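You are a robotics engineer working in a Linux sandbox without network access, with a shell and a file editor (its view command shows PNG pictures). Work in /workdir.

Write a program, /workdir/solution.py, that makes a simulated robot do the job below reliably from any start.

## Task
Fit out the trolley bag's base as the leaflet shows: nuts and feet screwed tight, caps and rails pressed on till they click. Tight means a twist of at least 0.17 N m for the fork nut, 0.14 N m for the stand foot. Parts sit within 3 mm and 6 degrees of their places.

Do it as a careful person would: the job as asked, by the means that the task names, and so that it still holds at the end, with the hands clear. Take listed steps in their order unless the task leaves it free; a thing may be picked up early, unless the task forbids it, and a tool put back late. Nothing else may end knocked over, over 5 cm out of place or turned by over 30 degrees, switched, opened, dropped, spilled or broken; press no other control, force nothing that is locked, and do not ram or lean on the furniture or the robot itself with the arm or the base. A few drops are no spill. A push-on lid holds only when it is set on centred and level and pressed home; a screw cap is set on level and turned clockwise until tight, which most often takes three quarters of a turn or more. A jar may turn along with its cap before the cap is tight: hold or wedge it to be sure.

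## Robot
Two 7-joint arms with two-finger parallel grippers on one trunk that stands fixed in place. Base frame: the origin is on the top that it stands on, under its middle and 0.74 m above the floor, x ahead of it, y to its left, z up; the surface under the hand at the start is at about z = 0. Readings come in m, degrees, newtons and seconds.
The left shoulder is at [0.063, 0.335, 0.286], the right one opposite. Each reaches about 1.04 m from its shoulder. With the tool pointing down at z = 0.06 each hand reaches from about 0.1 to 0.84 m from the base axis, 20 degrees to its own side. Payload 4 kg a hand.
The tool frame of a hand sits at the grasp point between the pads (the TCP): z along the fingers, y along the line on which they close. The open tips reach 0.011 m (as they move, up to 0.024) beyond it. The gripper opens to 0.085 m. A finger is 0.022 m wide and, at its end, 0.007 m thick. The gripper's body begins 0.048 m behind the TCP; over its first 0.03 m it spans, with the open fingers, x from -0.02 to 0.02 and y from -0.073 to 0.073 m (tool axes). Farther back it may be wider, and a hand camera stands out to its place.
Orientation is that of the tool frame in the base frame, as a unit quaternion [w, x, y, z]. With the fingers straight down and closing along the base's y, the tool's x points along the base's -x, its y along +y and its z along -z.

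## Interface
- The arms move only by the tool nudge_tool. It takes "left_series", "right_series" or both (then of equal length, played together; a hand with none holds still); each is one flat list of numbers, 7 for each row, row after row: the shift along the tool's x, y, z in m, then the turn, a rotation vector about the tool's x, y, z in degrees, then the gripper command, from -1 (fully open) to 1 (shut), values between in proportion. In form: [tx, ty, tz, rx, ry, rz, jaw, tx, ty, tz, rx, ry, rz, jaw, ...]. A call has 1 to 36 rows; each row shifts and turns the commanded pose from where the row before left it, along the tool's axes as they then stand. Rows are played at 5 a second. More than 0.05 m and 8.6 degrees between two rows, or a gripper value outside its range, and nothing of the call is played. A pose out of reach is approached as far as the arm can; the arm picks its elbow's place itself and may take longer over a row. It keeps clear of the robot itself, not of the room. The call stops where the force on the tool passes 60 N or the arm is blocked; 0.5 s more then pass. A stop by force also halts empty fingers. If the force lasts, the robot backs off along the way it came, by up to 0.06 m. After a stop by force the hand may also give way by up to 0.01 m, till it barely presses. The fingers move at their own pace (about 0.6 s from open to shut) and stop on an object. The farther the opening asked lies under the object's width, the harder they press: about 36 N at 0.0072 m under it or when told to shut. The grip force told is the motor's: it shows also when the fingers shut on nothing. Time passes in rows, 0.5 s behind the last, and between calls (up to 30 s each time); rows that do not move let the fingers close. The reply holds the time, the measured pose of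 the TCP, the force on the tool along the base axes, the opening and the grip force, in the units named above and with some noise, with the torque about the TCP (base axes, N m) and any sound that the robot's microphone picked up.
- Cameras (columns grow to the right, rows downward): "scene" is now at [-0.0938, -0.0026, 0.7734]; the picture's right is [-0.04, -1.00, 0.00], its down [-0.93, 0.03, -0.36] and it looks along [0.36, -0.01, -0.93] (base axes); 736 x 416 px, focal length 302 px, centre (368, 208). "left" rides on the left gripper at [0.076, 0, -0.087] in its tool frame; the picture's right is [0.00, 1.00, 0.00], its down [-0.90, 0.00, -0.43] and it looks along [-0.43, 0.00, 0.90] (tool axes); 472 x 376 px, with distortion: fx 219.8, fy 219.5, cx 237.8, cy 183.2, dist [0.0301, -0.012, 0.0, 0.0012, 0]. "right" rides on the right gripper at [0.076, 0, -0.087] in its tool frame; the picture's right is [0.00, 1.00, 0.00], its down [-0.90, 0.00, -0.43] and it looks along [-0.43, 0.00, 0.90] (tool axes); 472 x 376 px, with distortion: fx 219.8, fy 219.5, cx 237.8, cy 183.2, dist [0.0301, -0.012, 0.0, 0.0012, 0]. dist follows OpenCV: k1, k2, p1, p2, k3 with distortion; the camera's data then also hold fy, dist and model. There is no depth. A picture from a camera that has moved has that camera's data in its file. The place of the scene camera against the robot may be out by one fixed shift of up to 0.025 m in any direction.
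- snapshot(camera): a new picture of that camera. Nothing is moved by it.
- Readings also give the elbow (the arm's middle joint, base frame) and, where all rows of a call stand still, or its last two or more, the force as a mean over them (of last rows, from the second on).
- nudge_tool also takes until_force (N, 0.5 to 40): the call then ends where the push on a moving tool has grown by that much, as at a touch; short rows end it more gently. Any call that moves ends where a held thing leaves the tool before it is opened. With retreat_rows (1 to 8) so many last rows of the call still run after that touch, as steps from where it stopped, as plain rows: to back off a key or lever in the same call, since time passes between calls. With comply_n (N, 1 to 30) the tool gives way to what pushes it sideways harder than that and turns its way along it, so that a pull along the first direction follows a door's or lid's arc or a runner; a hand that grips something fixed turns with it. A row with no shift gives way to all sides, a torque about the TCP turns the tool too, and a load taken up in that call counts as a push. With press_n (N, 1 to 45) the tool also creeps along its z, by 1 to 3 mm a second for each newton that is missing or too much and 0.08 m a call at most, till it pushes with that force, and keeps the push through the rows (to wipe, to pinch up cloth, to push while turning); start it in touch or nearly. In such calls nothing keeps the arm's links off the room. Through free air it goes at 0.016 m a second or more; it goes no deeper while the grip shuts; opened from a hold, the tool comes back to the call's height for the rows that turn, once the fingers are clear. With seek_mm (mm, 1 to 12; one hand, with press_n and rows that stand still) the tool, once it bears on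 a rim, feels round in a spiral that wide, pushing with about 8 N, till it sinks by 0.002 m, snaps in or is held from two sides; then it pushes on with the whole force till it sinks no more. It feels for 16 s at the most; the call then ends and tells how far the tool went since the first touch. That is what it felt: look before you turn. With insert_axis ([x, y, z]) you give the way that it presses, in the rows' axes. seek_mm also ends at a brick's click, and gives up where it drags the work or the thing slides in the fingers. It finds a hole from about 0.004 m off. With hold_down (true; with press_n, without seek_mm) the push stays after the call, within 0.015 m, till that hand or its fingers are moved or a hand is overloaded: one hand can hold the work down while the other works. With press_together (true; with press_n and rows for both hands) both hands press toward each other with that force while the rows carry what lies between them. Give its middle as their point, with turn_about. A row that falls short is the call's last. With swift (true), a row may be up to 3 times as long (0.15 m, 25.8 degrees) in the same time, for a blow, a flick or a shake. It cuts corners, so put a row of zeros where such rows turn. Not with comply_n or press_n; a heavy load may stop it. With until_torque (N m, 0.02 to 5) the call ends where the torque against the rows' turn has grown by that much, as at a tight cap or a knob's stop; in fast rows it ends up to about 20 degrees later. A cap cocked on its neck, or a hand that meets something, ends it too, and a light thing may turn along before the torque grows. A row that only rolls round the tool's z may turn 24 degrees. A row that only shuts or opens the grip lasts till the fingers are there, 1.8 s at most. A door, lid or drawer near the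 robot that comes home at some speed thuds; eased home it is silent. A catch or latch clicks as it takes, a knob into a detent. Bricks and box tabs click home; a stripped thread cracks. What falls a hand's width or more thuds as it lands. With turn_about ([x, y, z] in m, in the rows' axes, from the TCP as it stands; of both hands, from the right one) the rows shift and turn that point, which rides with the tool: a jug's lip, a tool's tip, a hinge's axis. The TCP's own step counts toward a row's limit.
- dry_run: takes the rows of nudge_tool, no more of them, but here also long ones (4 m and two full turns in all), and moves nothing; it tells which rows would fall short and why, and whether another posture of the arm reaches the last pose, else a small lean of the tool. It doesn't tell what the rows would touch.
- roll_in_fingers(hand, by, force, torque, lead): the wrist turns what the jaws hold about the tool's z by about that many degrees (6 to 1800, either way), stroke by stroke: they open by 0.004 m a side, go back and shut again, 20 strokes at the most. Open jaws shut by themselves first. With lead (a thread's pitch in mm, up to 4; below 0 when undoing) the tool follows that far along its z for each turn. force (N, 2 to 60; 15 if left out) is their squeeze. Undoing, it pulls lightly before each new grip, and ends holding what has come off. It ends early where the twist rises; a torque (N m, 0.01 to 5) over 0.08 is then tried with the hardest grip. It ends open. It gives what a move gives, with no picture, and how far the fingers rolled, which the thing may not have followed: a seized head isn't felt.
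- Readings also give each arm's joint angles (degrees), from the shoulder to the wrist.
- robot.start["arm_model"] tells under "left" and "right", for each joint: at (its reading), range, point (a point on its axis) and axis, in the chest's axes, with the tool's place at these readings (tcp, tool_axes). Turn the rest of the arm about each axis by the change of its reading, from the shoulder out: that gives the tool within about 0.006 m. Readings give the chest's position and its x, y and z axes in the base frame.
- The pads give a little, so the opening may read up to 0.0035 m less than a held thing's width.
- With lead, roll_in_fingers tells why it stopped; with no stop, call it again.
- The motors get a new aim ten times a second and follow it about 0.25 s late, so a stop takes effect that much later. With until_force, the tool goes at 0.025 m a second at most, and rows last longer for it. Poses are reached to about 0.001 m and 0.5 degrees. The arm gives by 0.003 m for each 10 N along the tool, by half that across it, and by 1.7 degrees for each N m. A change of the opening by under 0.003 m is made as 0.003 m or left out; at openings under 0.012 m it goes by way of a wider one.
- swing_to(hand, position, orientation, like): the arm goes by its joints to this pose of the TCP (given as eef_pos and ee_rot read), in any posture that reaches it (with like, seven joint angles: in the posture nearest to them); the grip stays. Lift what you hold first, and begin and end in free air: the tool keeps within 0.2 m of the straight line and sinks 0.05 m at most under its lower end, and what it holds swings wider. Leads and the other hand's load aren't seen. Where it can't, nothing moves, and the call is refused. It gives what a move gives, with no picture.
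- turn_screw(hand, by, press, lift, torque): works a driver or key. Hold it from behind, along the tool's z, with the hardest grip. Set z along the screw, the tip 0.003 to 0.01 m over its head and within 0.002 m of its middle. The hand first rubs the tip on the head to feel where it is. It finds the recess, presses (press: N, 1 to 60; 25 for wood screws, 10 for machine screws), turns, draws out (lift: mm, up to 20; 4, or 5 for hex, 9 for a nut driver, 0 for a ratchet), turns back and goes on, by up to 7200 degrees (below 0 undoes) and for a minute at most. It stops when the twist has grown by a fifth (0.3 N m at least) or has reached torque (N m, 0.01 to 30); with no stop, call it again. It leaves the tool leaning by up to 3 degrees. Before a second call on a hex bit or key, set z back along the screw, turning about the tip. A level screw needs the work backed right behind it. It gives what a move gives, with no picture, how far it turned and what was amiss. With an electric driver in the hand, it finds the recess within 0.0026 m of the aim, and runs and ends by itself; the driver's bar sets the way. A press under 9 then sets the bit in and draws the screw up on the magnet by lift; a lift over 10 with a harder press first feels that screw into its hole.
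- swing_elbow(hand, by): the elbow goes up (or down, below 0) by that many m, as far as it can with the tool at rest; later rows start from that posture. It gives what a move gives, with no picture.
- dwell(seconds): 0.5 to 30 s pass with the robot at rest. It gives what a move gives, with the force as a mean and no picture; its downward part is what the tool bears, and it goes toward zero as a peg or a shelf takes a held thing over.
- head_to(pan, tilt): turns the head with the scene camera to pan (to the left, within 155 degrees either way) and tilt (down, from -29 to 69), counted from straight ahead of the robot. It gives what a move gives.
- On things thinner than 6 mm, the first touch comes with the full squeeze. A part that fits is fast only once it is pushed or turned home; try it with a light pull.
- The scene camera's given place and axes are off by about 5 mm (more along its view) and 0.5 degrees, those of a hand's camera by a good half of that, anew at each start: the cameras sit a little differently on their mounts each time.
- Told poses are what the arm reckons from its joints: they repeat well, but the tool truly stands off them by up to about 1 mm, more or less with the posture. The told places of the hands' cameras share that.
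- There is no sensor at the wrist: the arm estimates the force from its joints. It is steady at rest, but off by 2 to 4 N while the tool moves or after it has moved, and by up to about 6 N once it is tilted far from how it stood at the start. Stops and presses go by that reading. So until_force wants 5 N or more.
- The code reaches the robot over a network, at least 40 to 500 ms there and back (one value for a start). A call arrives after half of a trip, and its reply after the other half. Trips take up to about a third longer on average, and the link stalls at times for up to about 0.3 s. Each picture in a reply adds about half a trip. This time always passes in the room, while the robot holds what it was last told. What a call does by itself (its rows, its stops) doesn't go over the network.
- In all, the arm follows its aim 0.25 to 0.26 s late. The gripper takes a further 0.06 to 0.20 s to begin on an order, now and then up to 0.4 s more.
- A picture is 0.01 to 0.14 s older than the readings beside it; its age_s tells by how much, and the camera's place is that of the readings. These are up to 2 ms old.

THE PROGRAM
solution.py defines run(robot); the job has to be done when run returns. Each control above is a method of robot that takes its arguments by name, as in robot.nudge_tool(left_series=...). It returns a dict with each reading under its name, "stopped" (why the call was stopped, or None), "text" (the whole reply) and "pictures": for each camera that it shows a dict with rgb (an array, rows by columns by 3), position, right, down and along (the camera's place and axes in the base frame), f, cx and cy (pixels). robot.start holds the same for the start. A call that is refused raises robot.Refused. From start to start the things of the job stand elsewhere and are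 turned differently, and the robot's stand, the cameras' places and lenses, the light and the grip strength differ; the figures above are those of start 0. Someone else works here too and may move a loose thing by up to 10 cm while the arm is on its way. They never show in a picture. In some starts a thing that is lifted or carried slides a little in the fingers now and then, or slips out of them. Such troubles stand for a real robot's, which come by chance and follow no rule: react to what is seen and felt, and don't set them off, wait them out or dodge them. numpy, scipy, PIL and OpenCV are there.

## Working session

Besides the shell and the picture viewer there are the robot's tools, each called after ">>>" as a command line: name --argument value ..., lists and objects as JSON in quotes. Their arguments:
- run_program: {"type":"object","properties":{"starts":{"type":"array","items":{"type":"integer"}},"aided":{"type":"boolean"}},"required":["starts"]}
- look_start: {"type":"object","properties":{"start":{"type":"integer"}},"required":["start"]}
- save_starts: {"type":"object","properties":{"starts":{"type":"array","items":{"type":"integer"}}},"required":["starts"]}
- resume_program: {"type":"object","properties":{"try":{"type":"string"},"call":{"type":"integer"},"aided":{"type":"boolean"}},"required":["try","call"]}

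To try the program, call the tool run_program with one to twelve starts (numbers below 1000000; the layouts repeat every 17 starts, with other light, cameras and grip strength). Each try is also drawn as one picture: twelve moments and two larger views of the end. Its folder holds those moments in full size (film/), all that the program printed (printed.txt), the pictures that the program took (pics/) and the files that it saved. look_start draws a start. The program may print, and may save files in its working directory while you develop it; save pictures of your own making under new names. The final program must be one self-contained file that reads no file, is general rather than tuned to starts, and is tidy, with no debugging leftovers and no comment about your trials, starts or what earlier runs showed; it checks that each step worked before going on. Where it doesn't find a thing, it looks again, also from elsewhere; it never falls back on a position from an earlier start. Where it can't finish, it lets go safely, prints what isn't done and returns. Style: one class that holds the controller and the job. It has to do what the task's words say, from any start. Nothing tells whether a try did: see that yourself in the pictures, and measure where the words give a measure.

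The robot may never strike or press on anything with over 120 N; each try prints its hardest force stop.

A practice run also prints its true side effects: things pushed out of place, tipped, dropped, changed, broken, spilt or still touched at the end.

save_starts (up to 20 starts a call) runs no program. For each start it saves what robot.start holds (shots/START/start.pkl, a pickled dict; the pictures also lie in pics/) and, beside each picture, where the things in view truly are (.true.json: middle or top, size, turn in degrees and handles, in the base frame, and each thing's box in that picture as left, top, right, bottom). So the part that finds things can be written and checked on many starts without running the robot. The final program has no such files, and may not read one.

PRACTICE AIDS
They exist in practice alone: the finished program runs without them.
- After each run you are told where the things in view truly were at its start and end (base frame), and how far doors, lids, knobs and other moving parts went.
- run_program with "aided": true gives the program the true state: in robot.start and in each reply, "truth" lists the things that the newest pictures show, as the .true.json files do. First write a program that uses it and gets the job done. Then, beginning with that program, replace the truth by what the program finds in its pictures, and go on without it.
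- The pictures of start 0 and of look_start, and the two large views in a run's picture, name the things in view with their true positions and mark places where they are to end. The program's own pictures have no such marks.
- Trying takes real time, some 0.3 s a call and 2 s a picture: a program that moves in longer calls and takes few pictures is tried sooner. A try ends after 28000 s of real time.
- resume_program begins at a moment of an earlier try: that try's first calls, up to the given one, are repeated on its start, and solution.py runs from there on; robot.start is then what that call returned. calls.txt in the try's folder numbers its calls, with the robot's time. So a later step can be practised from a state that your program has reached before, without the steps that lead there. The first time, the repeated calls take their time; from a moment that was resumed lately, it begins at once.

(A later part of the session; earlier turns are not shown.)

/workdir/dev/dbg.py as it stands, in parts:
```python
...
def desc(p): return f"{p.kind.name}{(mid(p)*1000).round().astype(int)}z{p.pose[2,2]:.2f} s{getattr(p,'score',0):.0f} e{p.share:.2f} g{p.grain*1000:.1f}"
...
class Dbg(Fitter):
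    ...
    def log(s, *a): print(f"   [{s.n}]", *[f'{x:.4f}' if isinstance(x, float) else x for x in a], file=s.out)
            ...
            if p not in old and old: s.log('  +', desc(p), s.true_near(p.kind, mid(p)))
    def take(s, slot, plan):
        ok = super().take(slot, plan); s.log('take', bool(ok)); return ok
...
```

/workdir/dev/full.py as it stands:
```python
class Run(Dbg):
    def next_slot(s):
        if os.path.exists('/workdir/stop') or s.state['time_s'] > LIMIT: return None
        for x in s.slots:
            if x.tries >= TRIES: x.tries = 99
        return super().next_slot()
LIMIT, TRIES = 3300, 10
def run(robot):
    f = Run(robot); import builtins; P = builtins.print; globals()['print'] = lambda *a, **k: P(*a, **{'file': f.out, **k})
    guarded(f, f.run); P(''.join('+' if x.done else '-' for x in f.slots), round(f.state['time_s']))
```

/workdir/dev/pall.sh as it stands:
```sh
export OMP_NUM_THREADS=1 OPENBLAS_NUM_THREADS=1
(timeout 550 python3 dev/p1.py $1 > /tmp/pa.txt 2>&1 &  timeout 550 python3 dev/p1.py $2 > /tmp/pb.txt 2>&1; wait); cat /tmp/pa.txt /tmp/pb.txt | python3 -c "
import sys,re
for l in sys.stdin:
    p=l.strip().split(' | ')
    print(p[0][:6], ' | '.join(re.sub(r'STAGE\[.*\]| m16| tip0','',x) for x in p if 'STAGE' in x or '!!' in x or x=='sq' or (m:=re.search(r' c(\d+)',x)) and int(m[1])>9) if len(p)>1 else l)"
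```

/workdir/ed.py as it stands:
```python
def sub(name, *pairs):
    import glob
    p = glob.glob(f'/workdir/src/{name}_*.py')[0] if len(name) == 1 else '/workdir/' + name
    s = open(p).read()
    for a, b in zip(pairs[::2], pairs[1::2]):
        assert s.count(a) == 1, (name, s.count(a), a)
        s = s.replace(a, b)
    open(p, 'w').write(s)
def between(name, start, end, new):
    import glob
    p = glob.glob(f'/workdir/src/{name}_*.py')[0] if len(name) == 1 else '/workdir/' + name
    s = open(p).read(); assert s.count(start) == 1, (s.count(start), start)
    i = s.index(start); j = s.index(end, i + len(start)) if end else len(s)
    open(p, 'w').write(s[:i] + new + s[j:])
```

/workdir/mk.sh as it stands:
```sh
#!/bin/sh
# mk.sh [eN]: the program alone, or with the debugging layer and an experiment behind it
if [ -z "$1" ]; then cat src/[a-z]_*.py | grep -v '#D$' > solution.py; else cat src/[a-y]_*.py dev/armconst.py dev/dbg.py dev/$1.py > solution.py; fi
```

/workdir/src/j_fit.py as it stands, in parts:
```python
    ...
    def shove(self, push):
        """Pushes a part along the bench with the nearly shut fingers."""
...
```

```bash
cd /workdir; sh dev/pall.sh "2 3 4 5 6 8" "10 11 12 13 15 16" | cut -c1-300
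```

```text
2 25s  nutL:r c8 l15  l15 6.7s | nutR:r c10 l7  l8 4.8s | capR:r c4 l15  l0 0.6s | footR:l c12 l33  l58 tip2 1.2s | capR:r c11 l30  l30 3.5s
3 21s  nutR:l c3 l8  l8 1.1s | footR:l c12 l48  l45 1.4s | railL:l c20 l1  l52 tip38 7.6s | railR:l c20 l4  l52 tip38 3.1s | capR:l c8 l30  l30 2.2s
4 19s  nutL:l c3 l0  l0 5.2s | nutR:l c9 l29  l30 3.4s | footR:l c5 l15  l15 0.8s | capL:r c4 l15  l15 2.2s
5 18s  nutL:l c6 l15  l15 6.3s | nutR:r c12 l12  l52 tip16 2.9s
6 13s  nutL:r c5 l15  l15 4.1s | nutR:l c24 l17 m12  l52 tip31 3.2s | capR:l c5 l8  l7 1.0s
8 15s  nutR:r c7 l15  l15 4.7s | footR:l c10 l35  l35 1.9s | footR:l c13 l23  l58 tip17 0.9s | capR:l c15 l48  l52 tip8 1.5s
10 19s !!axle cap-1:NONE [] | footR:r c5 l8  l8 1.5s | handleL:r c16 l11  l8 2.2s | capL:l c9 l23  l23 7.1s | capR:r c10 l15 m8  l0 1.6s | capR:r c12 l15  l52 tip23 2.0s
11 34s nutL:r c6 l15  l15 4.4s | nutR:l c6 l9  l8 2.9s | capR:l c6 l15  l0 0.6s | footL:l c1 l1  l0 4.2s | footR:l c7 l30  l30 3.3s | railR:l c26 l5  l52 tip38 1.3s | railR:l c20 l0  l52 tip38 4.6s | capR:l c16 l45 m8  l37 tip8 2.4s | capR:l c16 l21 m12  l52 tip23 3.4s
12 15s nutR:l c11 l30  l30 3.1s | footL:l c1 l0  l0 1.2s | footR:r c5 l16  l15 1.1s | capR:l c6 l8  l8 3.4s
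13 17s nutR:r c7 l15  l15 1.1s | footR:l c11 l8  l8 3.5s | railR:l c19 l0  l52 tip38 3.0s | capR:r c9 l22  l23 2.2s
15 17s nutR:l c8 l30  l30 4.5s | footL:l c1 l1  l0 2.9s | capR:l c13 l38  l45 tip8 2.0s
16 25s nutL:l c32 l30 m8  l58 tip32 1.6s | !!fork nut-1:NONE [] | capR:l c6 l15  l0 0.7s | capL:l c12 l23  l23 10.8s | capR:l c18 l29  l45 tip30 5.9s
```

```bash
cd /workdir; sed -i 's/LIMIT, TRIES = 3300, 10/LIMIT, TRIES = 3000, 14/' dev/full.py; python3 - <<'E'
from ed import *
sub('dev/dbg.py',"    def take(s, slot, plan):","    def shove(s, push):\n        s.log('SHOVE', desc(push.part), push.way, push.cost); super().shove(push)\n    def take(s, slot, plan):")
E
./mk.sh full; python3 -c "import ast;ast.parse(open('solution.py').read())"; python3 -m pyflakes solution.py 2>/dev/null | head; rm -f stop; cp -r src src_022
```

```text
(no output)
```

>>> run_program --starts '[37,47,40,50,39,36,42,44,38,46,49,45]' --aided true

```text
start 37: the program ran to its end; ended at 1551 s after 515 calls; force stops 0; side effects: none; picture: runs/022_start37/film.png
truly, at the start (base frame, m): grab handle middle [0.367, -0.009, 0.026], turned -94.0 degrees; wheel fork middle [0.463, 0.484, 0.033], turned -24.0 degrees; trolley wheel middle [0.455, 0.385, 0.037], turned -17.0 degrees; axle pin middle [0.32, 0.508, 0.027], turned -180.0 degrees; wheel fork middle [0.345, -0.241, 0.024], turned 100.0 degrees; trolley wheel middle [0.455, 0.055, 0.037], turned -17.0 degrees; axle pin middle [0.32, -0.067, 0.027], turned 0.0 degrees; fork nut middle [0.244, 0.469, 0.017], turned -54.0 degrees; axle cap middle [0.267, 0.53, 0.026], turned 180.0 degrees; skid rail middle [0.415, 0.599, 0.018], turned 144.0 degrees; fork nut middle [0.131, -0.143, 0.008], turned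 21.0 degrees; axle cap middle [0.267, -0.09, 0.026], turned 0.0 degrees; skid rail middle [0.521, 0.606, 0.009], turned -162.0 degrees; stand foot middle [0.184, 0.037, 0.04], turned 47.0 degrees; handle cap middle [0.192, -0.049, 0.016], turned -36.0 degrees; trolley pan middle [0.29, 0.22, 0.034], turned -90.0 degrees
truly, at the end (base frame, m): grab handle middle [0.225, 0.221, 0.054], turned -90.0 degrees; wheel fork middle [0.329, 0.329, 0.061], turned -90.0 degrees; trolley wheel middle [0.352, 0.113, 0.072], turned 180.0 degrees; axle pin middle [0.352, 0.111, 0.072], turned 0.0 degrees; wheel fork middle [0.329, 0.113, 0.061], turned -90.0 degrees; trolley wheel middle [0.352, 0.328, 0.072], turned -180.0 degrees; fork nut middle [0.296, 0.113, 0.051], turned -150.0 degrees; axle cap middle [0.352, 0.141, 0.072], turned 0.0 degrees; skid rail middle [0.323, 0.263, 0.046], turned 90.0 degrees; stand foot middle [0.224, 0.113, 0.068], turned -123.0 degrees; handle cap middle [0.224, 0.173, 0.05], turned 23.0 degrees; fork nut middle [0.296, 0.329, 0.051], turned 90.0 degrees; axle cap middle [0.352, 0.301, 0.072], turned -180.0 degrees; skid rail middle [0.323, 0.179, 0.046], turned 90.0 degrees; stand foot middle [0.224, 0.329, 0.068], turned 110.0 degrees; handle cap middle [0.224, 0.269, 0.05], turned -80.0 degrees
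+++++++++++++++++ 1551

start 47: the program ran to its end; ended at 1563 s after 575 calls; force stops 0; side effects: none; picture: runs/022_start47/film.png
truly, at the start (base frame, m): grab handle middle [0.412, -0.335, 0.026], turned 23.0 degrees; wheel fork middle [0.404, 0.165, 0.033], turned -98.0 degrees; trolley wheel middle [0.455, 0.085, 0.037], turned 5.0 degrees; axle pin middle [0.32, 0.208, 0.027], turned -180.0 degrees; wheel fork middle [0.407, -0.482, 0.03], turned -44.0 degrees; trolley wheel middle [0.455, -0.245, 0.037], turned 5.0 degrees; axle pin middle [0.321, -0.367, 0.027], turned 0.0 degrees; fork nut middle [0.238, 0.152, 0.017], turned 88.0 degrees; axle cap middle [0.267, 0.23, 0.026], turned 180.0 degrees; skid rail middle [0.342, 0.325, 0.009], turned -82.0 degrees; stand foot middle [0.084, 0.082, 0.031], turned 105.0 degrees; handle cap middle [0.217, 0.285, 0.016], turned -10.0 degrees; fork nut middle [0.225, -0.407, 0.017], turned 26.0 degrees; axle cap middle [0.267, -0.39, 0.026], turned 0.0 degrees; skid rail middle [0.44, 0.215, 0.018], turned -90.0 degrees; stand foot middle [0.271, -0.287, 0.04], turned 153.0 degrees
truly, at the end (base frame, m): grab handle middle [0.224, -0.081, 0.054], turned 90.0 degrees; wheel fork middle [0.329, 0.027, 0.061], turned -90.0 degrees; trolley wheel middle [0.352, 0.026, 0.072], turned 180.0 degrees; axle pin middle [0.352, 0.028, 0.072], turned 180.0 degrees; wheel fork middle [0.328, -0.189, 0.061], turned -90.0 degrees; trolley wheel middle [0.351, -0.189, 0.072], turned 179.0 degrees; axle pin middle [0.351, -0.191, 0.072], turned -1.0 degrees; fork nut middle [0.296, 0.028, 0.051], turned 36.0 degrees; axle cap middle [0.352, -0.001, 0.072], turned 180.0 degrees; skid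 rail middle [0.323, -0.123, 0.046], turned -90.0 degrees; stand foot middle [0.223, -0.188, 0.068], turned 52.0 degrees; handle cap middle [0.224, -0.032, 0.05], turned -31.0 degrees; fork nut middle [0.295, -0.188, 0.051], turned 54.0 degrees; axle cap middle [0.351, -0.161, 0.072], turned 179.0 degrees; skid rail middle [0.323, -0.039, 0.046], turned -90.0 degrees; stand foot middle [0.224, 0.028, 0.068], turned -113.0 degrees
+++++++++++++++++ 1563

start 40: the program ran to its end; ended at 1570 s after 521 calls; force stops 0; side effects: none; picture: runs/022_start40/film.png
truly, at the start (base frame, m): grab handle middle [0.437, -0.332, 0.026], turned 171.0 degrees; wheel fork middle [0.438, 0.261, 0.033], turned -74.0 degrees; trolley wheel middle [0.455, 0.185, 0.037], turned -126.0 degrees; axle pin middle [0.32, 0.308, 0.027], turned -180.0 degrees; wheel fork middle [0.45, -0.228, 0.033], turned -141.0 degrees; trolley wheel middle [0.455, -0.145, 0.037], turned -126.0 degrees; axle pin middle [0.321, -0.267, 0.027], turned 0.0 degrees; fork nut middle [0.283, 0.391, 0.017], turned -105.0 degrees; axle cap middle [0.267, 0.33, 0.026], turned 180.0 degrees; skid rail middle [0.481, 0.381, 0.018], turned -52.0 degrees; stand foot middle [0.075, 0.185, 0.031], turned -85.0 degrees; handle cap middle [0.204, 0.292, 0.016], turned 2.0 degrees; fork nut middle [0.16, -0.289, 0.012], turned 87.0 degrees; axle cap middle [0.267, -0.29, 0.026], turned 0.0 degrees; skid rail middle [0.44, 0.315, 0.018], turned -90.0 degrees; stand foot middle [0.124, -0.1, 0.031], turned -172.0 degrees
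truly, at the end (base frame, m): grab handle middle [0.224, 0.019, 0.054], turned -90.0 degrees; wheel fork middle [0.329, -0.088, 0.061], turned -90.0 degrees; trolley wheel middle [0.351, -0.088, 0.072], turned 1.0 degrees; axle pin middle [0.351, 0.129, 0.072], turned -180.0 degrees; wheel fork middle [0.328, 0.128, 0.061], turned -90.0 degrees; trolley wheel middle [0.351, 0.127, 0.072], turned 0.0 degrees; axle pin middle [0.351, -0.09, 0.072], turned 0.0 degrees; fork nut middle [0.296, 0.128, 0.051], turned 101.0 degrees; axle cap middle [0.351, -0.06, 0.072], turned -179.0 degrees; skid rail middle [0.323, 0.062, 0.046], turned -90.0 degrees; stand foot middle [0.224, -0.088, 0.068], turned -121.0 degrees; handle cap middle [0.224, 0.068, 0.05], turned 2.0 degrees; fork nut middle [0.296, -0.088, 0.051], turned 152.0 degrees; axle cap middle [0.351, 0.1, 0.072], turned -180.0 degrees; skid rail middle [0.323, -0.022, 0.046], turned -90.0 degrees; stand foot middle [0.224, 0.128, 0.068], turned -113.0 degrees
+++++++++++++++++ 1570

start 50: the program ran to its end; ended at 1776 s after 577 calls; force stops 0; side effects: none; picture: runs/022_start50/film.png
truly, at the start (base frame, m): grab handle middle [0.391, -0.334, 0.024], turned -97.0 degrees; wheel fork middle [0.451, 0.343, 0.033], turned 176.0 degrees; trolley wheel middle [0.405, 0.235, 0.037], turned -24.0 degrees; axle pin middle [0.27, 0.358, 0.027], turned -180.0 degrees; wheel fork middle [0.33, -0.169, 0.033], turned -14.0 degrees; trolley wheel middle [0.405, -0.095, 0.037], turned -24.0 degrees; axle pin middle [0.271, -0.217, 0.027], turned 0.0 degrees; fork nut middle [0.172, 0.459, 0.012], turned 24.0 degrees; axle cap middle [0.217, 0.38, 0.026], turned 180.0 degrees;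 skid rail middle [0.39, 0.415, 0.018], turned -90.0 degrees; stand foot middle [0.2, 0.327, 0.04], turned 93.0 degrees; handle cap middle [0.114, 0.246, 0.008], turned 79.0 degrees; fork nut middle [0.108, -0.264, 0.012], turned 89.0 degrees; axle cap middle [0.217, -0.24, 0.026], turned 0.0 degrees; skid rail middle [0.308, 0.344, 0.018], turned -177.0 degrees; stand foot middle [0.14, -0.123, 0.04], turned -169.0 degrees
truly, at the end (base frame, m): grab handle middle [0.175, 0.07, 0.054], turned -90.0 degrees; wheel fork middle [0.281, -0.038, 0.061], turned -90.0 degrees; trolley wheel middle [0.302, 0.178, 0.072], turned -180.0 degrees; axle pin middle [0.303, -0.04, 0.072], turned -179.0 degrees; wheel fork middle [0.28, 0.178, 0.061], turned -90.0 degrees; trolley wheel middle [0.303, -0.037, 0.072], turned 1.0 degrees; axle pin middle [0.302, 0.179, 0.072], turned -180.0 degrees; fork nut middle [0.247, 0.178, 0.051], turned -104.0 degrees; axle cap middle [0.303, -0.01, 0.072], turned -179.0 degrees; skid rail middle [0.274, 0.112, 0.046], turned -90.0 degrees; stand foot middle [0.175, 0.177, 0.068], turned 104.0 degrees; handle cap middle [0.175, 0.021, 0.05], turned 66.0 degrees; fork nut middle [0.247, -0.038, 0.051], turned 16.0 degrees; axle cap middle [0.303, 0.15, 0.072], turned -180.0 degrees; skid rail middle [0.274, 0.028, 0.046], turned 90.0 degrees; stand foot middle [0.175, -0.039, 0.068], turned -169.0 degrees
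+++++++++++++++++ 1776

start 39: the program ran to its end; ended at 1572 s after 505 calls; force stops 0; side effects: none; picture: runs/022_start39/film.png
truly, at the start (base frame, m): grab handle middle [0.287, -0.386, 0.023], turned -41.0 degrees; wheel fork middle [0.492, 0.301, 0.033], turned -23.0 degrees; trolley wheel middle [0.455, 0.185, 0.037], turned -86.0 degrees; axle pin middle [0.32, 0.308, 0.027], turned -180.0 degrees; wheel fork middle [0.469, -0.306, 0.033], turned -28.0 degrees; trolley wheel middle [0.455, -0.145, 0.037], turned -86.0 degrees; axle pin middle [0.321, -0.267, 0.027], turned 0.0 degrees; fork nut middle [0.166, 0.402, 0.012], turned 104.0 degrees; axle cap middle [0.267, 0.33, 0.026], turned 180.0 degrees; skid rail middle [0.512, 0.389, 0.016], turned 108.0 degrees; stand foot middle [0.137, 0.233, 0.031], turned 18.0 degrees; handle cap middle [0.292, 0.203, 0.016], turned 89.0 degrees; fork nut middle [0.102, -0.25, 0.008], turned -90.0 degrees; axle cap middle [0.267, -0.29, 0.026], turned 0.0 degrees; skid rail middle [0.375, 0.35, 0.018], turned -158.0 degrees; stand foot middle [0.123, -0.106, 0.031], turned -24.0 degrees
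truly, at the end (base frame, m): grab handle middle [0.224, 0.02, 0.054], turned 90.0 degrees; wheel fork middle [0.329, -0.088, 0.061], turned -90.0 degrees; trolley wheel middle [0.352, -0.087, 0.072], turned -180.0 degrees; wheel fork middle [0.329, 0.128, 0.061], turned -90.0 degrees; trolley wheel middle [0.352, 0.128, 0.072], turned 0.0 degrees; axle pin middle [0.352, -0.089, 0.072], turned 0.0 degrees; fork nut middle [0.296, -0.088, 0.051], turned 13.0 degrees; axle cap middle [0.352, -0.06, 0.072], turned -179.0 degrees; skid rail middle [0.323, -0.022, 0.046], turned 90.0 degrees; stand foot middle [0.224, -0.088, 0.068], turned -66.0 degrees; handle cap middle [0.224, 0.068, 0.05], turned 123.0 degrees; fork nut middle [0.296, 0.128, 0.051], turned -118.0 degrees; axle cap middle [0.352, 0.101, 0.072], turned -180.0 degrees; skid rail middle [0.323, 0.062, 0.046], turned 90.0 degrees; stand foot middle [0.224, 0.128, 0.068], turned -18.0 degrees; handle cap middle [0.224, -0.028, 0.05], turned 121.0 degrees
+++++++++++++++++ 1572

start 36: the program ran to its end; ended at 1745 s after 648 calls; force stops 0; side effects: none; picture: runs/022_start36/film.png
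truly, at the start (base frame, m): grab handle middle [0.368, -0.464, 0.026], turned 99.0 degrees; wheel fork middle [0.437, 0.155, 0.033], turned -90.0 degrees; trolley wheel middle [0.455, 0.085, 0.037], turned 18.0 degrees; axle pin middle [0.32, 0.208, 0.027], turned -180.0 degrees; wheel fork middle [0.467, -0.35, 0.033], turned 93.0 degrees; trolley wheel middle [0.455, -0.245, 0.037], turned 18.0 degrees; axle pin middle [0.32, -0.368, 0.027], turned 0.0 degrees; fork nut middle [0.057, 0.094, 0.008], turned -14.0 degrees; axle cap middle [0.267, 0.23, 0.026], turned 180.0 degrees; skid rail middle [0.395, 0.289, 0.018], turned -98.0 degrees; stand foot middle [0.295, 0.364, 0.016], turned 171.0 degrees; handle cap middle [0.119, 0.184, 0.007], turned 82.0 degrees; fork nut middle [0.217, -0.417, 0.017], turned 113.0 degrees; axle cap middle [0.267, -0.39, 0.026], turned 0.0 degrees; skid rail middle [0.398, 0.227, 0.018], turned 97.0 degrees; stand foot middle [0.233, -0.321, 0.04], turned 66.0 degrees
truly, at the end (base frame, m): grab handle middle [0.224, -0.083, 0.054], turned -90.0 degrees; wheel fork middle [0.329, -0.191, 0.061], turned -90.0 degrees; trolley wheel middle [0.352, 0.025, 0.072], turned 180.0 degrees; axle pin middle [0.352, 0.026, 0.072], turned 180.0 degrees; wheel fork middle [0.329, 0.025, 0.061], turned -90.0 degrees; trolley wheel middle [0.351, -0.19, 0.072], turned 180.0 degrees; axle pin middle [0.351, -0.193, 0.072], turned 0.0 degrees; fork nut middle [0.296, -0.191, 0.051], turned -71.0 degrees; axle cap middle [0.352, -0.003, 0.072], turned 180.0 degrees; skid rail middle [0.323, -0.125, 0.046], turned -90.0 degrees; stand foot middle [0.224, -0.191, 0.068], turned 60.0 degrees; handle cap middle [0.224, -0.035, 0.05], turned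 1.0 degrees; fork nut middle [0.296, 0.025, 0.051], turned 68.0 degrees; axle cap middle [0.351, -0.163, 0.072], turned 180.0 degrees; skid rail middle [0.323, -0.041, 0.046], turned 90.0 degrees; stand foot middle [0.224, 0.025, 0.068], turned 151.0 degrees
+++++++++++++++++ 1745

start 42: the program ran to its end; ended at 3008 s after 955 calls; force stops 13, the hardest at 80 N; side effects: none; picture: runs/022_start42/film.png
truly, at the start (base frame, m): grab handle middle [0.377, -0.271, 0.025], turned 97.0 degrees; wheel fork middle [0.437, 0.355, 0.033], turned -90.0 degrees; trolley wheel middle [0.455, 0.285, 0.037], turned -61.0 degrees; axle pin middle [0.32, 0.408, 0.027], turned -180.0 degrees; wheel fork middle [0.458, -0.118, 0.033], turned -90.0 degrees; trolley wheel middle [0.455, -0.045, 0.037], turned -62.0 degrees; axle pin middle [0.32, -0.168, 0.027], turned 0.0 degrees; fork nut middle [0.151, 0.299, 0.008], turned 98.0 degrees; axle cap middle [0.267, 0.43, 0.026], turned 180.0 degrees; skid rail middle [0.395, 0.487, 0.018], turned 133.0 degrees; stand foot middle [0.132, 0.373, 0.016], turned -90.0 degrees; handle cap middle [0.231, 0.512, 0.008], turned 175.0 degrees; fork nut middle [0.134, -0.212, 0.008], turned 150.0 degrees; axle cap middle [0.267, -0.19, 0.026], turned 0.0 degrees; skid rail middle [0.44, 0.415, 0.018], turned -90.0 degrees; stand foot middle [0.252, -0.075, 0.04], turned 130.0 degrees
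truly, at the end (base frame, m): grab handle middle [0.329, -0.394, 0.017], turned 163.0 degrees; wheel fork middle [0.08, -0.044, 0.072], turned 178.0 degrees; trolley wheel middle [0.294, -0.076, 0.086], turned -91.0 degrees; axle pin middle [0.077, -0.065, 0.085], turned -91.0 degrees; wheel fork middle [0.296, -0.054, 0.073], turned 177.0 degrees; trolley wheel middle [0.078, -0.065, 0.084], turned 58.0 degrees; fork nut middle [0.082, -0.012, 0.059], turned -77.0 degrees; axle cap middle [0.267, -0.074, 0.086], turned -90.0 degrees; skid rail middle [0.281, 0.371, 0.018], turned 148.0 degrees; stand foot middle [-0.009, -0.204, 0.016], turned 161.0 degrees; handle cap middle [0.231, 0.512, 0.008], turned 175.0 degrees; fork nut middle [0.297, -0.022, 0.061], turned 79.0 degrees; axle cap middle [0.106, -0.066, 0.085], turned -94.0 degrees; skid rail middle [0.18, -0.077, 0.059], turned -153.0 degrees; stand foot middle [0.301, 0.051, 0.072], turned 132.0 degrees; handle cap middle [-0.028, -0.187, 0.007], turned 96.0 degrees
+++++++++++------ 3008

start 44: the program ran to its end; ended at 1660 s after 561 calls; force stops 0; side effects: none; picture: runs/022_start44/film.png
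truly, at the start (base frame, m): grab handle middle [0.469, -0.377, 0.024], turned 102.0 degrees; wheel fork middle [0.309, 0.242, 0.033], turned -92.0 degrees; trolley wheel middle [0.455, 0.185, 0.037], turned -8.0 degrees; axle pin middle [0.32, 0.308, 0.027], turned -180.0 degrees; wheel fork middle [0.437, -0.215, 0.033], turned -90.0 degrees; trolley wheel middle [0.455, -0.145, 0.037], turned -8.0 degrees; axle pin middle [0.321, -0.267, 0.027], turned 0.0 degrees; fork nut middle [0.291, 0.387, 0.017], turned -120.0 degrees; axle cap middle [0.267, 0.33, 0.026], turned 180.0 degrees; skid rail middle [0.351, 0.406, 0.017], turned -165.0 degrees; stand foot middle [0.189, 0.358, 0.04], turned 163.0 degrees; handle cap middle [0.158, 0.285, 0.008], turned -60.0 degrees; fork nut middle [0.205, -0.342, 0.017], turned 118.0 degrees; axle cap middle [0.267, -0.29, 0.026], turned 0.0 degrees; skid rail middle [0.421, 0.318, 0.018], turned 92.0 degrees; stand foot middle [0.265, -0.237, 0.04], turned 26.0 degrees
truly, at the end (base frame, m): grab handle middle [0.223, 0.019, 0.054], turned -90.0 degrees; wheel fork middle [0.329, -0.088, 0.061], turned -90.0 degrees; trolley wheel middle [0.351, -0.089, 0.072], turned 0.0 degrees; axle pin middle [0.351, 0.129, 0.072], turned -180.0 degrees; wheel fork middle [0.328, 0.128, 0.061], turned -90.0 degrees; trolley wheel middle [0.351, 0.127, 0.072], turned -180.0 degrees; fork nut middle [0.295, -0.088, 0.051], turned -148.0 degrees; axle cap middle [0.351, -0.06, 0.072], turned -180.0 degrees; skid rail middle [0.322, -0.022, 0.046], turned 90.0 degrees; stand foot middle [0.223, -0.089, 0.068], turned -158.0 degrees; handle cap middle [0.223, -0.029, 0.05], turned 4.0 degrees; fork nut middle [0.295, 0.128, 0.051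], turned 76.0 degrees; axle cap middle [0.351, 0.1, 0.072], turned -180.0 degrees; skid rail middle [0.322, 0.062, 0.046], turned 90.0 degrees; stand foot middle [0.223, 0.127, 0.068], turned 37.0 degrees; handle cap middle [0.223, 0.067, 0.05], turned 37.0 degrees
+++++++++++++++++ 1659

start 38: the program ran to its end; ended at 1685 s after 519 calls; force stops 0; side effects: none; picture: runs/022_start38/film.png
truly, at the start (base frame, m): grab handle middle [0.324, -0.228, 0.023], turned 19.0 degrees; wheel fork middle [0.357, 0.437, 0.033], turned 83.0 degrees; trolley wheel middle [0.405, 0.335, 0.037], turned -48.0 degrees; axle pin middle [0.27, 0.458, 0.027], turned -180.0 degrees; wheel fork middle [0.436, -0.134, 0.033], turned 0.0 degrees; trolley wheel middle [0.405, 0.005, 0.037], turned -48.0 degrees; axle pin middle [0.27, -0.118, 0.027], turned 0.0 degrees; fork nut middle [0.013, 0.405, 0.008], turned 176.0 degrees; axle cap middle [0.217, 0.48, 0.026], turned 180.0 degrees; skid rail middle [0.444, 0.536, 0.018], turned 176.0 degrees; handle cap middle [0.203, 0.41, 0.016], turned -116.0 degrees; fork nut middle [0.006, -0.12, 0.008], turned -143.0 degrees; axle cap middle [0.217, -0.14, 0.026], turned 0.0 degrees; skid rail middle [0.385, 0.547, 0.018], turned -16.0 degrees; stand foot middle [0.208, -0.089, 0.04], turned 95.0 degrees; handle cap middle [0.055, -0.139, 0.007], turned -97.0 degrees
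truly, at the end (base frame, m): grab handle middle [0.173, 0.17, 0.054], turned 90.0 degrees; wheel fork middle [0.279, 0.062, 0.061], turned -90.0 degrees; trolley wheel middle [0.302, 0.062, 0.072], turned -180.0 degrees; axle pin middle [0.301, 0.06, 0.072], turned 0.0 degrees; wheel fork middle [0.278, 0.278, 0.061], turned -90.0 degrees; trolley wheel middle [0.301, 0.277, 0.072], turned 0.0 degrees; fork nut middle [0.245, 0.062, 0.051], turned 92.0 degrees; axle cap middle [0.301, 0.09, 0.072], turned -180.0 degrees; skid rail middle [0.272, 0.212, 0.046], turned 90.0 degrees; stand foot middle [0.173, 0.062, 0.068], turned -174.0 degrees; handle cap middle [0.173, 0.218, 0.05], turned -161.0 degrees; fork nut middle [0.245, 0.278, 0.051], turned 180.0 degrees; axle cap middle [0.301, 0.25, 0.072], turned 180.0 degrees; skid rail middle [0.272, 0.128, 0.046], turned -90.0 degrees; stand foot middle [0.173, 0.278, 0.068], turned 156.0 degrees; handle cap middle [0.173, 0.122, 0.05], turned -54.0 degrees
+++++++++++++++++ 1685

start 46: the program ran to its end; ended at 1800 s after 632 calls; force stops 0; side effects: none; picture: runs/022_start46/film.png
truly, at the start (base frame, m): grab handle middle [0.382, -0.22, 0.026], turned 4.0 degrees; wheel fork middle [0.387, 0.305, 0.033], turned -90.0 degrees; trolley wheel middle [0.405, 0.235, 0.037], turned -40.0 degrees; axle pin middle [0.27, 0.358, 0.027], turned -180.0 degrees; wheel fork middle [0.329, -0.342, 0.029], turned -69.0 degrees; trolley wheel middle [0.405, -0.095, 0.037], turned -40.0 degrees; axle pin middle [0.27, -0.218, 0.027], turned 0.0 degrees; fork nut middle [0.017, 0.41, 0.008], turned -50.0 degrees; axle cap middle [0.217, 0.38, 0.026], turned 180.0 degrees; skid rail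 middle [0.458, 0.449, 0.017], turned -105.0 degrees; stand foot middle [0.206, 0.436, 0.04], turned -147.0 degrees; handle cap middle [0.235, 0.297, 0.016], turned 65.0 degrees; fork nut middle [0.097, -0.203, 0.008], turned 59.0 degrees; axle cap middle [0.217, -0.24, 0.026], turned 0.0 degrees; skid rail middle [0.39, 0.365, 0.018], turned -90.0 degrees; stand foot middle [0.148, -0.136, 0.04], turned -57.0 degrees
truly, at the end (base frame, m): grab handle middle [0.173, 0.071, 0.054], turned -90.0 degrees; wheel fork middle [0.279, -0.038, 0.061], turned -90.0 degrees; trolley wheel middle [0.302, -0.037, 0.072], turned 0.0 degrees; axle pin middle [0.302, -0.039, 0.072], turned -180.0 degrees; wheel fork middle [0.279, 0.179, 0.061], turned -90.0 degrees; trolley wheel middle [0.302, 0.178, 0.072], turned -1.0 degrees; fork nut middle [0.245, -0.038, 0.051], turned 171.0 degrees; axle cap middle [0.302, -0.01, 0.072], turned -179.0 degrees; skid rail middle [0.272, 0.028, 0.046], turned -90.0 degrees; stand foot middle [0.173, -0.037, 0.068], turned 147.0 degrees; handle cap middle [0.174, 0.119, 0.05], turned 59.0 degrees; fork nut middle [0.246, 0.178, 0.051], turned 25.0 degrees; axle cap middle [0.301, 0.151, 0.072], turned 180.0 degrees; skid rail middle [0.273, 0.112, 0.046], turned -90.0 degrees; stand foot middle [0.174, 0.179, 0.068], turned -43.0 degrees; handle cap middle [0.173, 0.023, 0.05], turned 43.0 degrees
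+++++++++++++++++ 1800

start 49: the program ran to its end; ended at 1479 s after 492 calls; force stops 0; side effects: none; picture: runs/022_start49/film.png
truly, at the start (base frame, m): grab handle middle [0.405, -0.276, 0.026], turned 176.0 degrees; wheel fork middle [0.387, 0.305, 0.033], turned -90.0 degrees; trolley wheel middle [0.405, 0.235, 0.037], turned 3.0 degrees; axle pin middle [0.27, 0.358, 0.027], turned -180.0 degrees; wheel fork middle [0.352, -0.211, 0.033], turned -86.0 degrees; trolley wheel middle [0.405, -0.095, 0.037], turned 3.0 degrees; axle pin middle [0.27, -0.218, 0.027], turned 0.0 degrees; fork nut middle [0.08, 0.237, 0.008], turned -49.0 degrees; axle cap middle [0.217, 0.38, 0.026], turned 180.0 degrees; skid rail middle [0.305, 0.453, 0.017], turned -157.0 degrees; stand foot middle [0.175, 0.302, 0.04], turned 91.0 degrees; fork nut middle [0.133, -0.2, 0.017], turned 107.0 degrees; axle cap middle [0.217, -0.24, 0.026], turned 0.0 degrees; skid rail middle [0.402, 0.404, 0.018], turned -134.0 degrees; stand foot middle [0.215, -0.182, 0.04], turned 2.0 degrees; handle cap middle [0.009, -0.22, 0.007], turned 33.0 degrees
truly, at the end (base frame, m): grab handle middle [0.174, 0.07, 0.054], turned 90.0 degrees; wheel fork middle [0.279, -0.038, 0.061], turned -90.0 degrees; trolley wheel middle [0.302, -0.038, 0.072], turned 180.0 degrees; axle pin middle [0.302, -0.04, 0.072], turned 180.0 degrees; wheel fork middle [0.279, 0.179, 0.061], turned -90.0 degrees; trolley wheel middle [0.302, 0.179, 0.072], turned 180.0 degrees; fork nut middle [0.246, -0.038, 0.051], turned -75.0 degrees; axle cap middle [0.302, 0.151, 0.072], turned 0.0 degrees; skid rail middle [0.273, 0.028, 0.046], turned 90.0 degrees; stand foot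 middle [0.174, -0.038, 0.068], turned 69.0 degrees; handle cap middle [0.174, 0.022, 0.05], turned 58.0 degrees; fork nut middle [0.246, 0.178, 0.051], turned 96.0 degrees; axle cap middle [0.302, -0.01, 0.072], turned 0.0 degrees; skid rail middle [0.273, 0.112, 0.046], turned 90.0 degrees; stand foot middle [0.174, 0.178, 0.068], turned 88.0 degrees; handle cap middle [0.174, 0.118, 0.05], turned 138.0 degrees
+++++++++++++++++ 1479

start 45: the program ran to its end; ended at 1570 s after 534 calls; force stops 0; side effects: none; picture: runs/022_start45/film.png
truly, at the start (base frame, m): grab handle middle [0.437, -0.24, 0.026], turned -146.0 degrees; wheel fork middle [0.33, 0.469, 0.03], turned 165.0 degrees; trolley wheel middle [0.405, 0.235, 0.037], turned -93.0 degrees; axle pin middle [0.27, 0.358, 0.027], turned -180.0 degrees; wheel fork middle [0.317, -0.321, 0.031], turned -75.0 degrees; trolley wheel middle [0.405, -0.095, 0.037], turned -93.0 degrees; axle pin middle [0.271, -0.217, 0.027], turned 0.0 degrees; fork nut middle [0.205, 0.439, 0.017], turned 125.0 degrees; axle cap middle [0.217, 0.38, 0.026], turned 180.0 degrees; skid rail middle [0.435, 0.448, 0.018], turned -122.0 degrees; stand foot middle [-0.001, 0.425, 0.031], turned -12.0 degrees; handle cap middle [0.222, 0.234, 0.016], turned -133.0 degrees; fork nut middle [0.162, -0.384, 0.008], turned 26.0 degrees; axle cap middle [0.217, -0.24, 0.026], turned 0.0 degrees; skid rail middle [0.454, 0.369, 0.018], turned 109.0 degrees; stand foot middle [0.02, -0.127, 0.031], turned -178.0 degrees
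truly, at the end (base frame, m): grab handle middle [0.174, 0.07, 0.054], turned -90.0 degrees; wheel fork middle [0.278, -0.037, 0.061], turned -91.0 degrees; trolley wheel middle [0.302, 0.178, 0.072], turned 0.0 degrees; wheel fork middle [0.28, 0.178, 0.061], turned -90.0 degrees; trolley wheel middle [0.301, -0.037, 0.072], turned 179.0 degrees; fork nut middle [0.246, 0.178, 0.051], turned 45.0 degrees; axle cap middle [0.302, -0.01, 0.072], turned 180.0 degrees; skid rail middle [0.273, 0.112, 0.046], turned 90.0 degrees; stand foot middle [0.174, -0.038, 0.068], turned -148.0 degrees; handle cap middle [0.174, 0.118, 0.05], turned -117.0 degrees; fork nut middle [0.246, -0.038, 0.051], turned 1.0 degrees; axle cap middle [0.302, 0.151, 0.072], turned 0.0 degrees; skid rail middle [0.273, 0.028, 0.046], turned 90.0 degrees; stand foot middle [0.174, 0.178, 0.068], turned -109.0 degrees; handle cap middle [0.174, 0.022, 0.05], turned 50.0 degrees; lining middle [0.079, -0.656, 0.015], its own corners [[0.041, -0.686, 0.001], [-0.009, -0.619, 0.001], [0.042, -0.617, 0.028], [0.161, -0.731, 0.001]], 31% lying open
+++++++++++++++++ 1570
```

```bash
cd /workdir; python3 bad.py 022 2>&1 | cut -c1-260; grep -n 'STOP' runs/022_start42/log.txt | grep -v 'touch\|twist' | cut -c1-230 | head -20
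```

```text
022_start36
   fork nut L: [66]r15 stage [84]r STOP T:slipped out of the fin [96]r s7 c0
   fork nut R: [123]r7 stage [141]r thud T:slipped out of the fin [153]r s8 c0
   axle pin L: [219]r slid s45 s45 s45 s45 s43 s11 s45 s-2 c0
   stand foot R: [396]l15 stage [413]l33 stage [432]l notake [436]r44 stage [465]r33 stage [485]l s5 c0
   skid rail R: [531]l s8 s2 snap c-0
   grab handle L: [557]r8 s16 s16 s1 c-0
022_start38
   fork nut R: [110]l30 stage refused refused refused refused [129]l s6 c0
022_start39
   wheel fork L: [25]r STOP T:slipped out of the fin [35]r s1 c0
   fork nut R: [120]l27 stage notake [124]l27 stage [141]l s8 c0
   handle cap R: [465]l7 stage notake [478]l notake [482]l slid s1 snap c0
022_start40
   fork nut L: [67]l7 stage STOP T:slipped out of the fin [78]l45 stage slid [96]l s17 s7 c0
   grab handle L: [422]r thud T:slipped out of the fin [434]r s2 c-0
022_start42
   wheel fork L: [25]r STOP T:slipped out of the fin [35]r s1 c0
   wheel R: [164]l notake [169]l8 s-0 c-0
   stand foot L: [314]r STOP T:slipped out of the fin [325]r s5 c0
   stand foot R: [351]noplan T:no stand foot can be t [351]noplan [368]l42 stage [385]r T:the pan isn't where it [414]r stage notake [420]r54 stage notake [424]r18 stage notake [427]l stage notake [447]l25 stage notake [450]l33 stage STOP STOP STOP STOP T:find
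   skid rail L: [518]l slid T:the pan isn't where it [544]l notake [556]l notake [568]l notake [594]l notake [606]l notake [613]l notake [625]l notake [644]l notake [655]l notake [667]l notake [679]l notake [708]l notake [720]l notake
   skid rail R: [732]l stage notake [744]l stage notake [756]l stage notake [768]STOP STOP STOP STOP STOP STOP STOP STOP STOP STOP STOP STOP STOP STOP STOP l notake [827]l notake [839]l notake [851]l notake [863]l notake [890]l notake [902]l notake [914]l nota
022_start44
   fork nut L: [66]l notake [74]l slid s8 c0
   handle cap L: [456]l23 stage thud T:slipped out of the fin [469]l snap s2 c0
   handle cap R: [494]noplan T:no handle cap can be t [494]r15 stage notake [500]noplan [513]r15 stage [537]r s3 snap c0
022_start45
   fork nut R: [108]r30 stage notake [121]r30 stage notake [125]r15 stage [142]r s6 c0
   stand foot R: [377]l30 stage refused refused [395]l s6 c1
022_start46
   wheel fork R: [45]l s3 s3 s6 s3 s2 c-0
   fork nut R: [103]r33 stage notake [108]l30 stage refused [138]l s7 c0
   axle pin R: [226]l15 slid s45 s45 s45 s45 s44 s44 s45 s45 s45 s44 s44 s44 s44 s44 s44 s44 T:doesn't go into its pl [313]l s-0 c0
   handle cap R: [585]l notake [590]l7 stage [607]l slid s1 snap c0
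022_start47
   wheel fork R: [45]r8 notake [52]r s0 c-0
   axle cap R: [265]r15 s-2 s-1 snap c69
   stand foot R: [343]r7 stage [361]l notake [369]l7 stage STOP T:slipped out of the fin [386]l s5 c0
   handle cap R: [528]l8 stage notake [533]r23 stage slid [551]r s1 snap c0
022_start49
   axle cap R: [260]noplan T:no axle cap can be tak [260]l s-1 snap c69
022_start50
   wheel fork R: [45]l notake [53]noplan T:no wheel fork can be t [55]l11 notake [59]l10 slid s0 c0
   fork nut R: [129]l27 stage slid [147]l30 stage notake [151]l30 stage [173]l s7 c0
64:35 t122 nudge_tool  r[ 479.9 -117.5  168.2] l0 y90 w27.2 F[0 1 1] H[-12.5   1.9 115.7]t0 STOP stopped in row 5 (right hand): the held thing left the tool; the commanded pose is now the measured one
613:325 t1061 nudge_tool  r[251.5 -75.6 153.9] l1 y178 w0.0 F[ 1  1 -1] H[ 2.7 -5.1 93.3]t0 STOP stopped in row 5 (right hand): the held thing left the tool; the commanded pose is now the measured one
909:453 t1547 nudge_tool  l[605.1 207.1 185.3] l32 y-41 w50.3 F[-3  0  0] STOP stopped in row 2 (left hand): the arm was blocked (hand on something outside); the commanded pose is now the measured one
910:454 t1548 nudge_tool  l[601.8 206.8 187.5] l32 y-41 w50.3 F[-3 -1  0] STOP stopped in row 2 (left hand): the arm was blocked (hand on something outside); the commanded pose is now the measured one
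912:456 t1551 swing_to  l[601.  204.6 199.6] l33 y-42 w50.3 F[-3 -1  0] dq1 off2 STOP stopped (left hand): the arm was blocked (hand on something outside); the commanded pose is now the measured one
914:458 t1555 swing_to  l[589.6 203.9 268.7] l33 y-42 w50.3 F[-1 -1  0] dq4 off6 STOP stopped (left hand): the arm was blocked (hand on something outside); the commanded pose is now the measured one
938:479 t1663 nudge_tool  l[603.8 206.6 184.6] l32 y-42 w50.3 F[-4  0  1] STOP stopped in row 2 (left hand): the arm was blocked (hand on something outside); the commanded pose is now the measured one
939:480 t1664 nudge_tool  l[600.4 207.4 185.9] l32 y-42 w50.3 F[-1  0  1] STOP stopped in row 2 (left hand): the arm was blocked (hand on something outside); the commanded pose is now the measured one
941:482 t1667 swing_to  l[588.2 206.5 199.5] l32 y-42 w50.3 F[-1 -1 -1] dq4 off6 STOP stopped (left hand): the arm was blocked (hand on something outside); the commanded pose is now the measured one
943:484 t1670 swing_to  l[600.9 202.4 269.3] l33 y-43 w50.3 F[-1 -2  0] dq6 off1 STOP stopped (left hand): the arm was blocked (forearm on something outside); the commanded pose is now the measured one
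944:485 t1672 nudge_tool  l[587.7 201.9 262.5] l33 y-42 w50.3 F[ 0 -2 -1] STOP stopped in row 2 (left hand): the arm was blocked; the commanded pose is now the measured one
1508:778 t2459 swing_to  l[619.6 190.7 153.2] l8 y156 w84.3 F[-6 -1  5] dq6 off61 STOP stopped (left hand): the force on the tool passed its limit at 64 N (the readings are from after the stop); the commanded pose is now the measu
1514:784 t2471 nudge_tool  l[693.1 -34.6 228.2] l22 y-148 w85.3 F[-1 -1  0] STOP stopped in row 6 (left hand): the force on the tool passed its limit at 78 N (the readings are from after the stop); the commanded pose is now the me
1520:786 t2476 swing_to  l[506.7 -88.4 238.7] l14 y-178 w84.7 F[-1 -1 -1] dq20 off29 STOP stopped (left hand): the force on the tool passed its limit at 80 N (the readings are from after the stop); the commanded pose is now the me
1521:787 t2478 swing_to  l[402.3 -93.1 263.3] l14 y166 w84.7 F[-1 -1  0] dq12 off15 STOP stopped (left hand): the force on the tool passed its limit at 80 N (the readings are from after the stop); the commanded pose is now the mea
1532:792 t2492 swing_to  l[627.8 126.4 160.7] l14 y-141 w84.0 F[-5 -1  9] dq42 off17 STOP stopped (left hand): the force on the tool passed its limit at 64 N (the readings are from after the stop); the commanded pose is now the me
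1535:795 t2496 swing_to  l[667.  244.5 202.4] l13 y-123 w84.0 F[-7  1  9] dq11 off7 STOP stopped (left hand): the arm was blocked (hand on something outside); the commanded pose is now the measured one
1540:800 t2507 swing_to  l[671.8 294.9 194. ] l15 y-114 w82.3 F[-11  -5   8] dq32 off11 STOP stopped (left hand): the force on the tool passed its limit at 60 N (the readings are from after the stop); the commanded pose is now the
1542:802 t2514 swing_to  l[675.2 282.2 201.8] l17 y-128 w81.9 F[-5 -2  6] dq43 off11 STOP stopped (left hand): the force on the tool passed its limit at 79 N (the readings are from after the stop); the commanded pose is now the me
1544:804 t2528 swing_to  l[669.2 295.9 184.4] l15 y-104 w81.3 F[-7 -3  5] dq115 off18 STOP stopped (left hand): the force on the tool passed its limit at 62 N (the readings are from after the stop); the commanded pose is now the m
```

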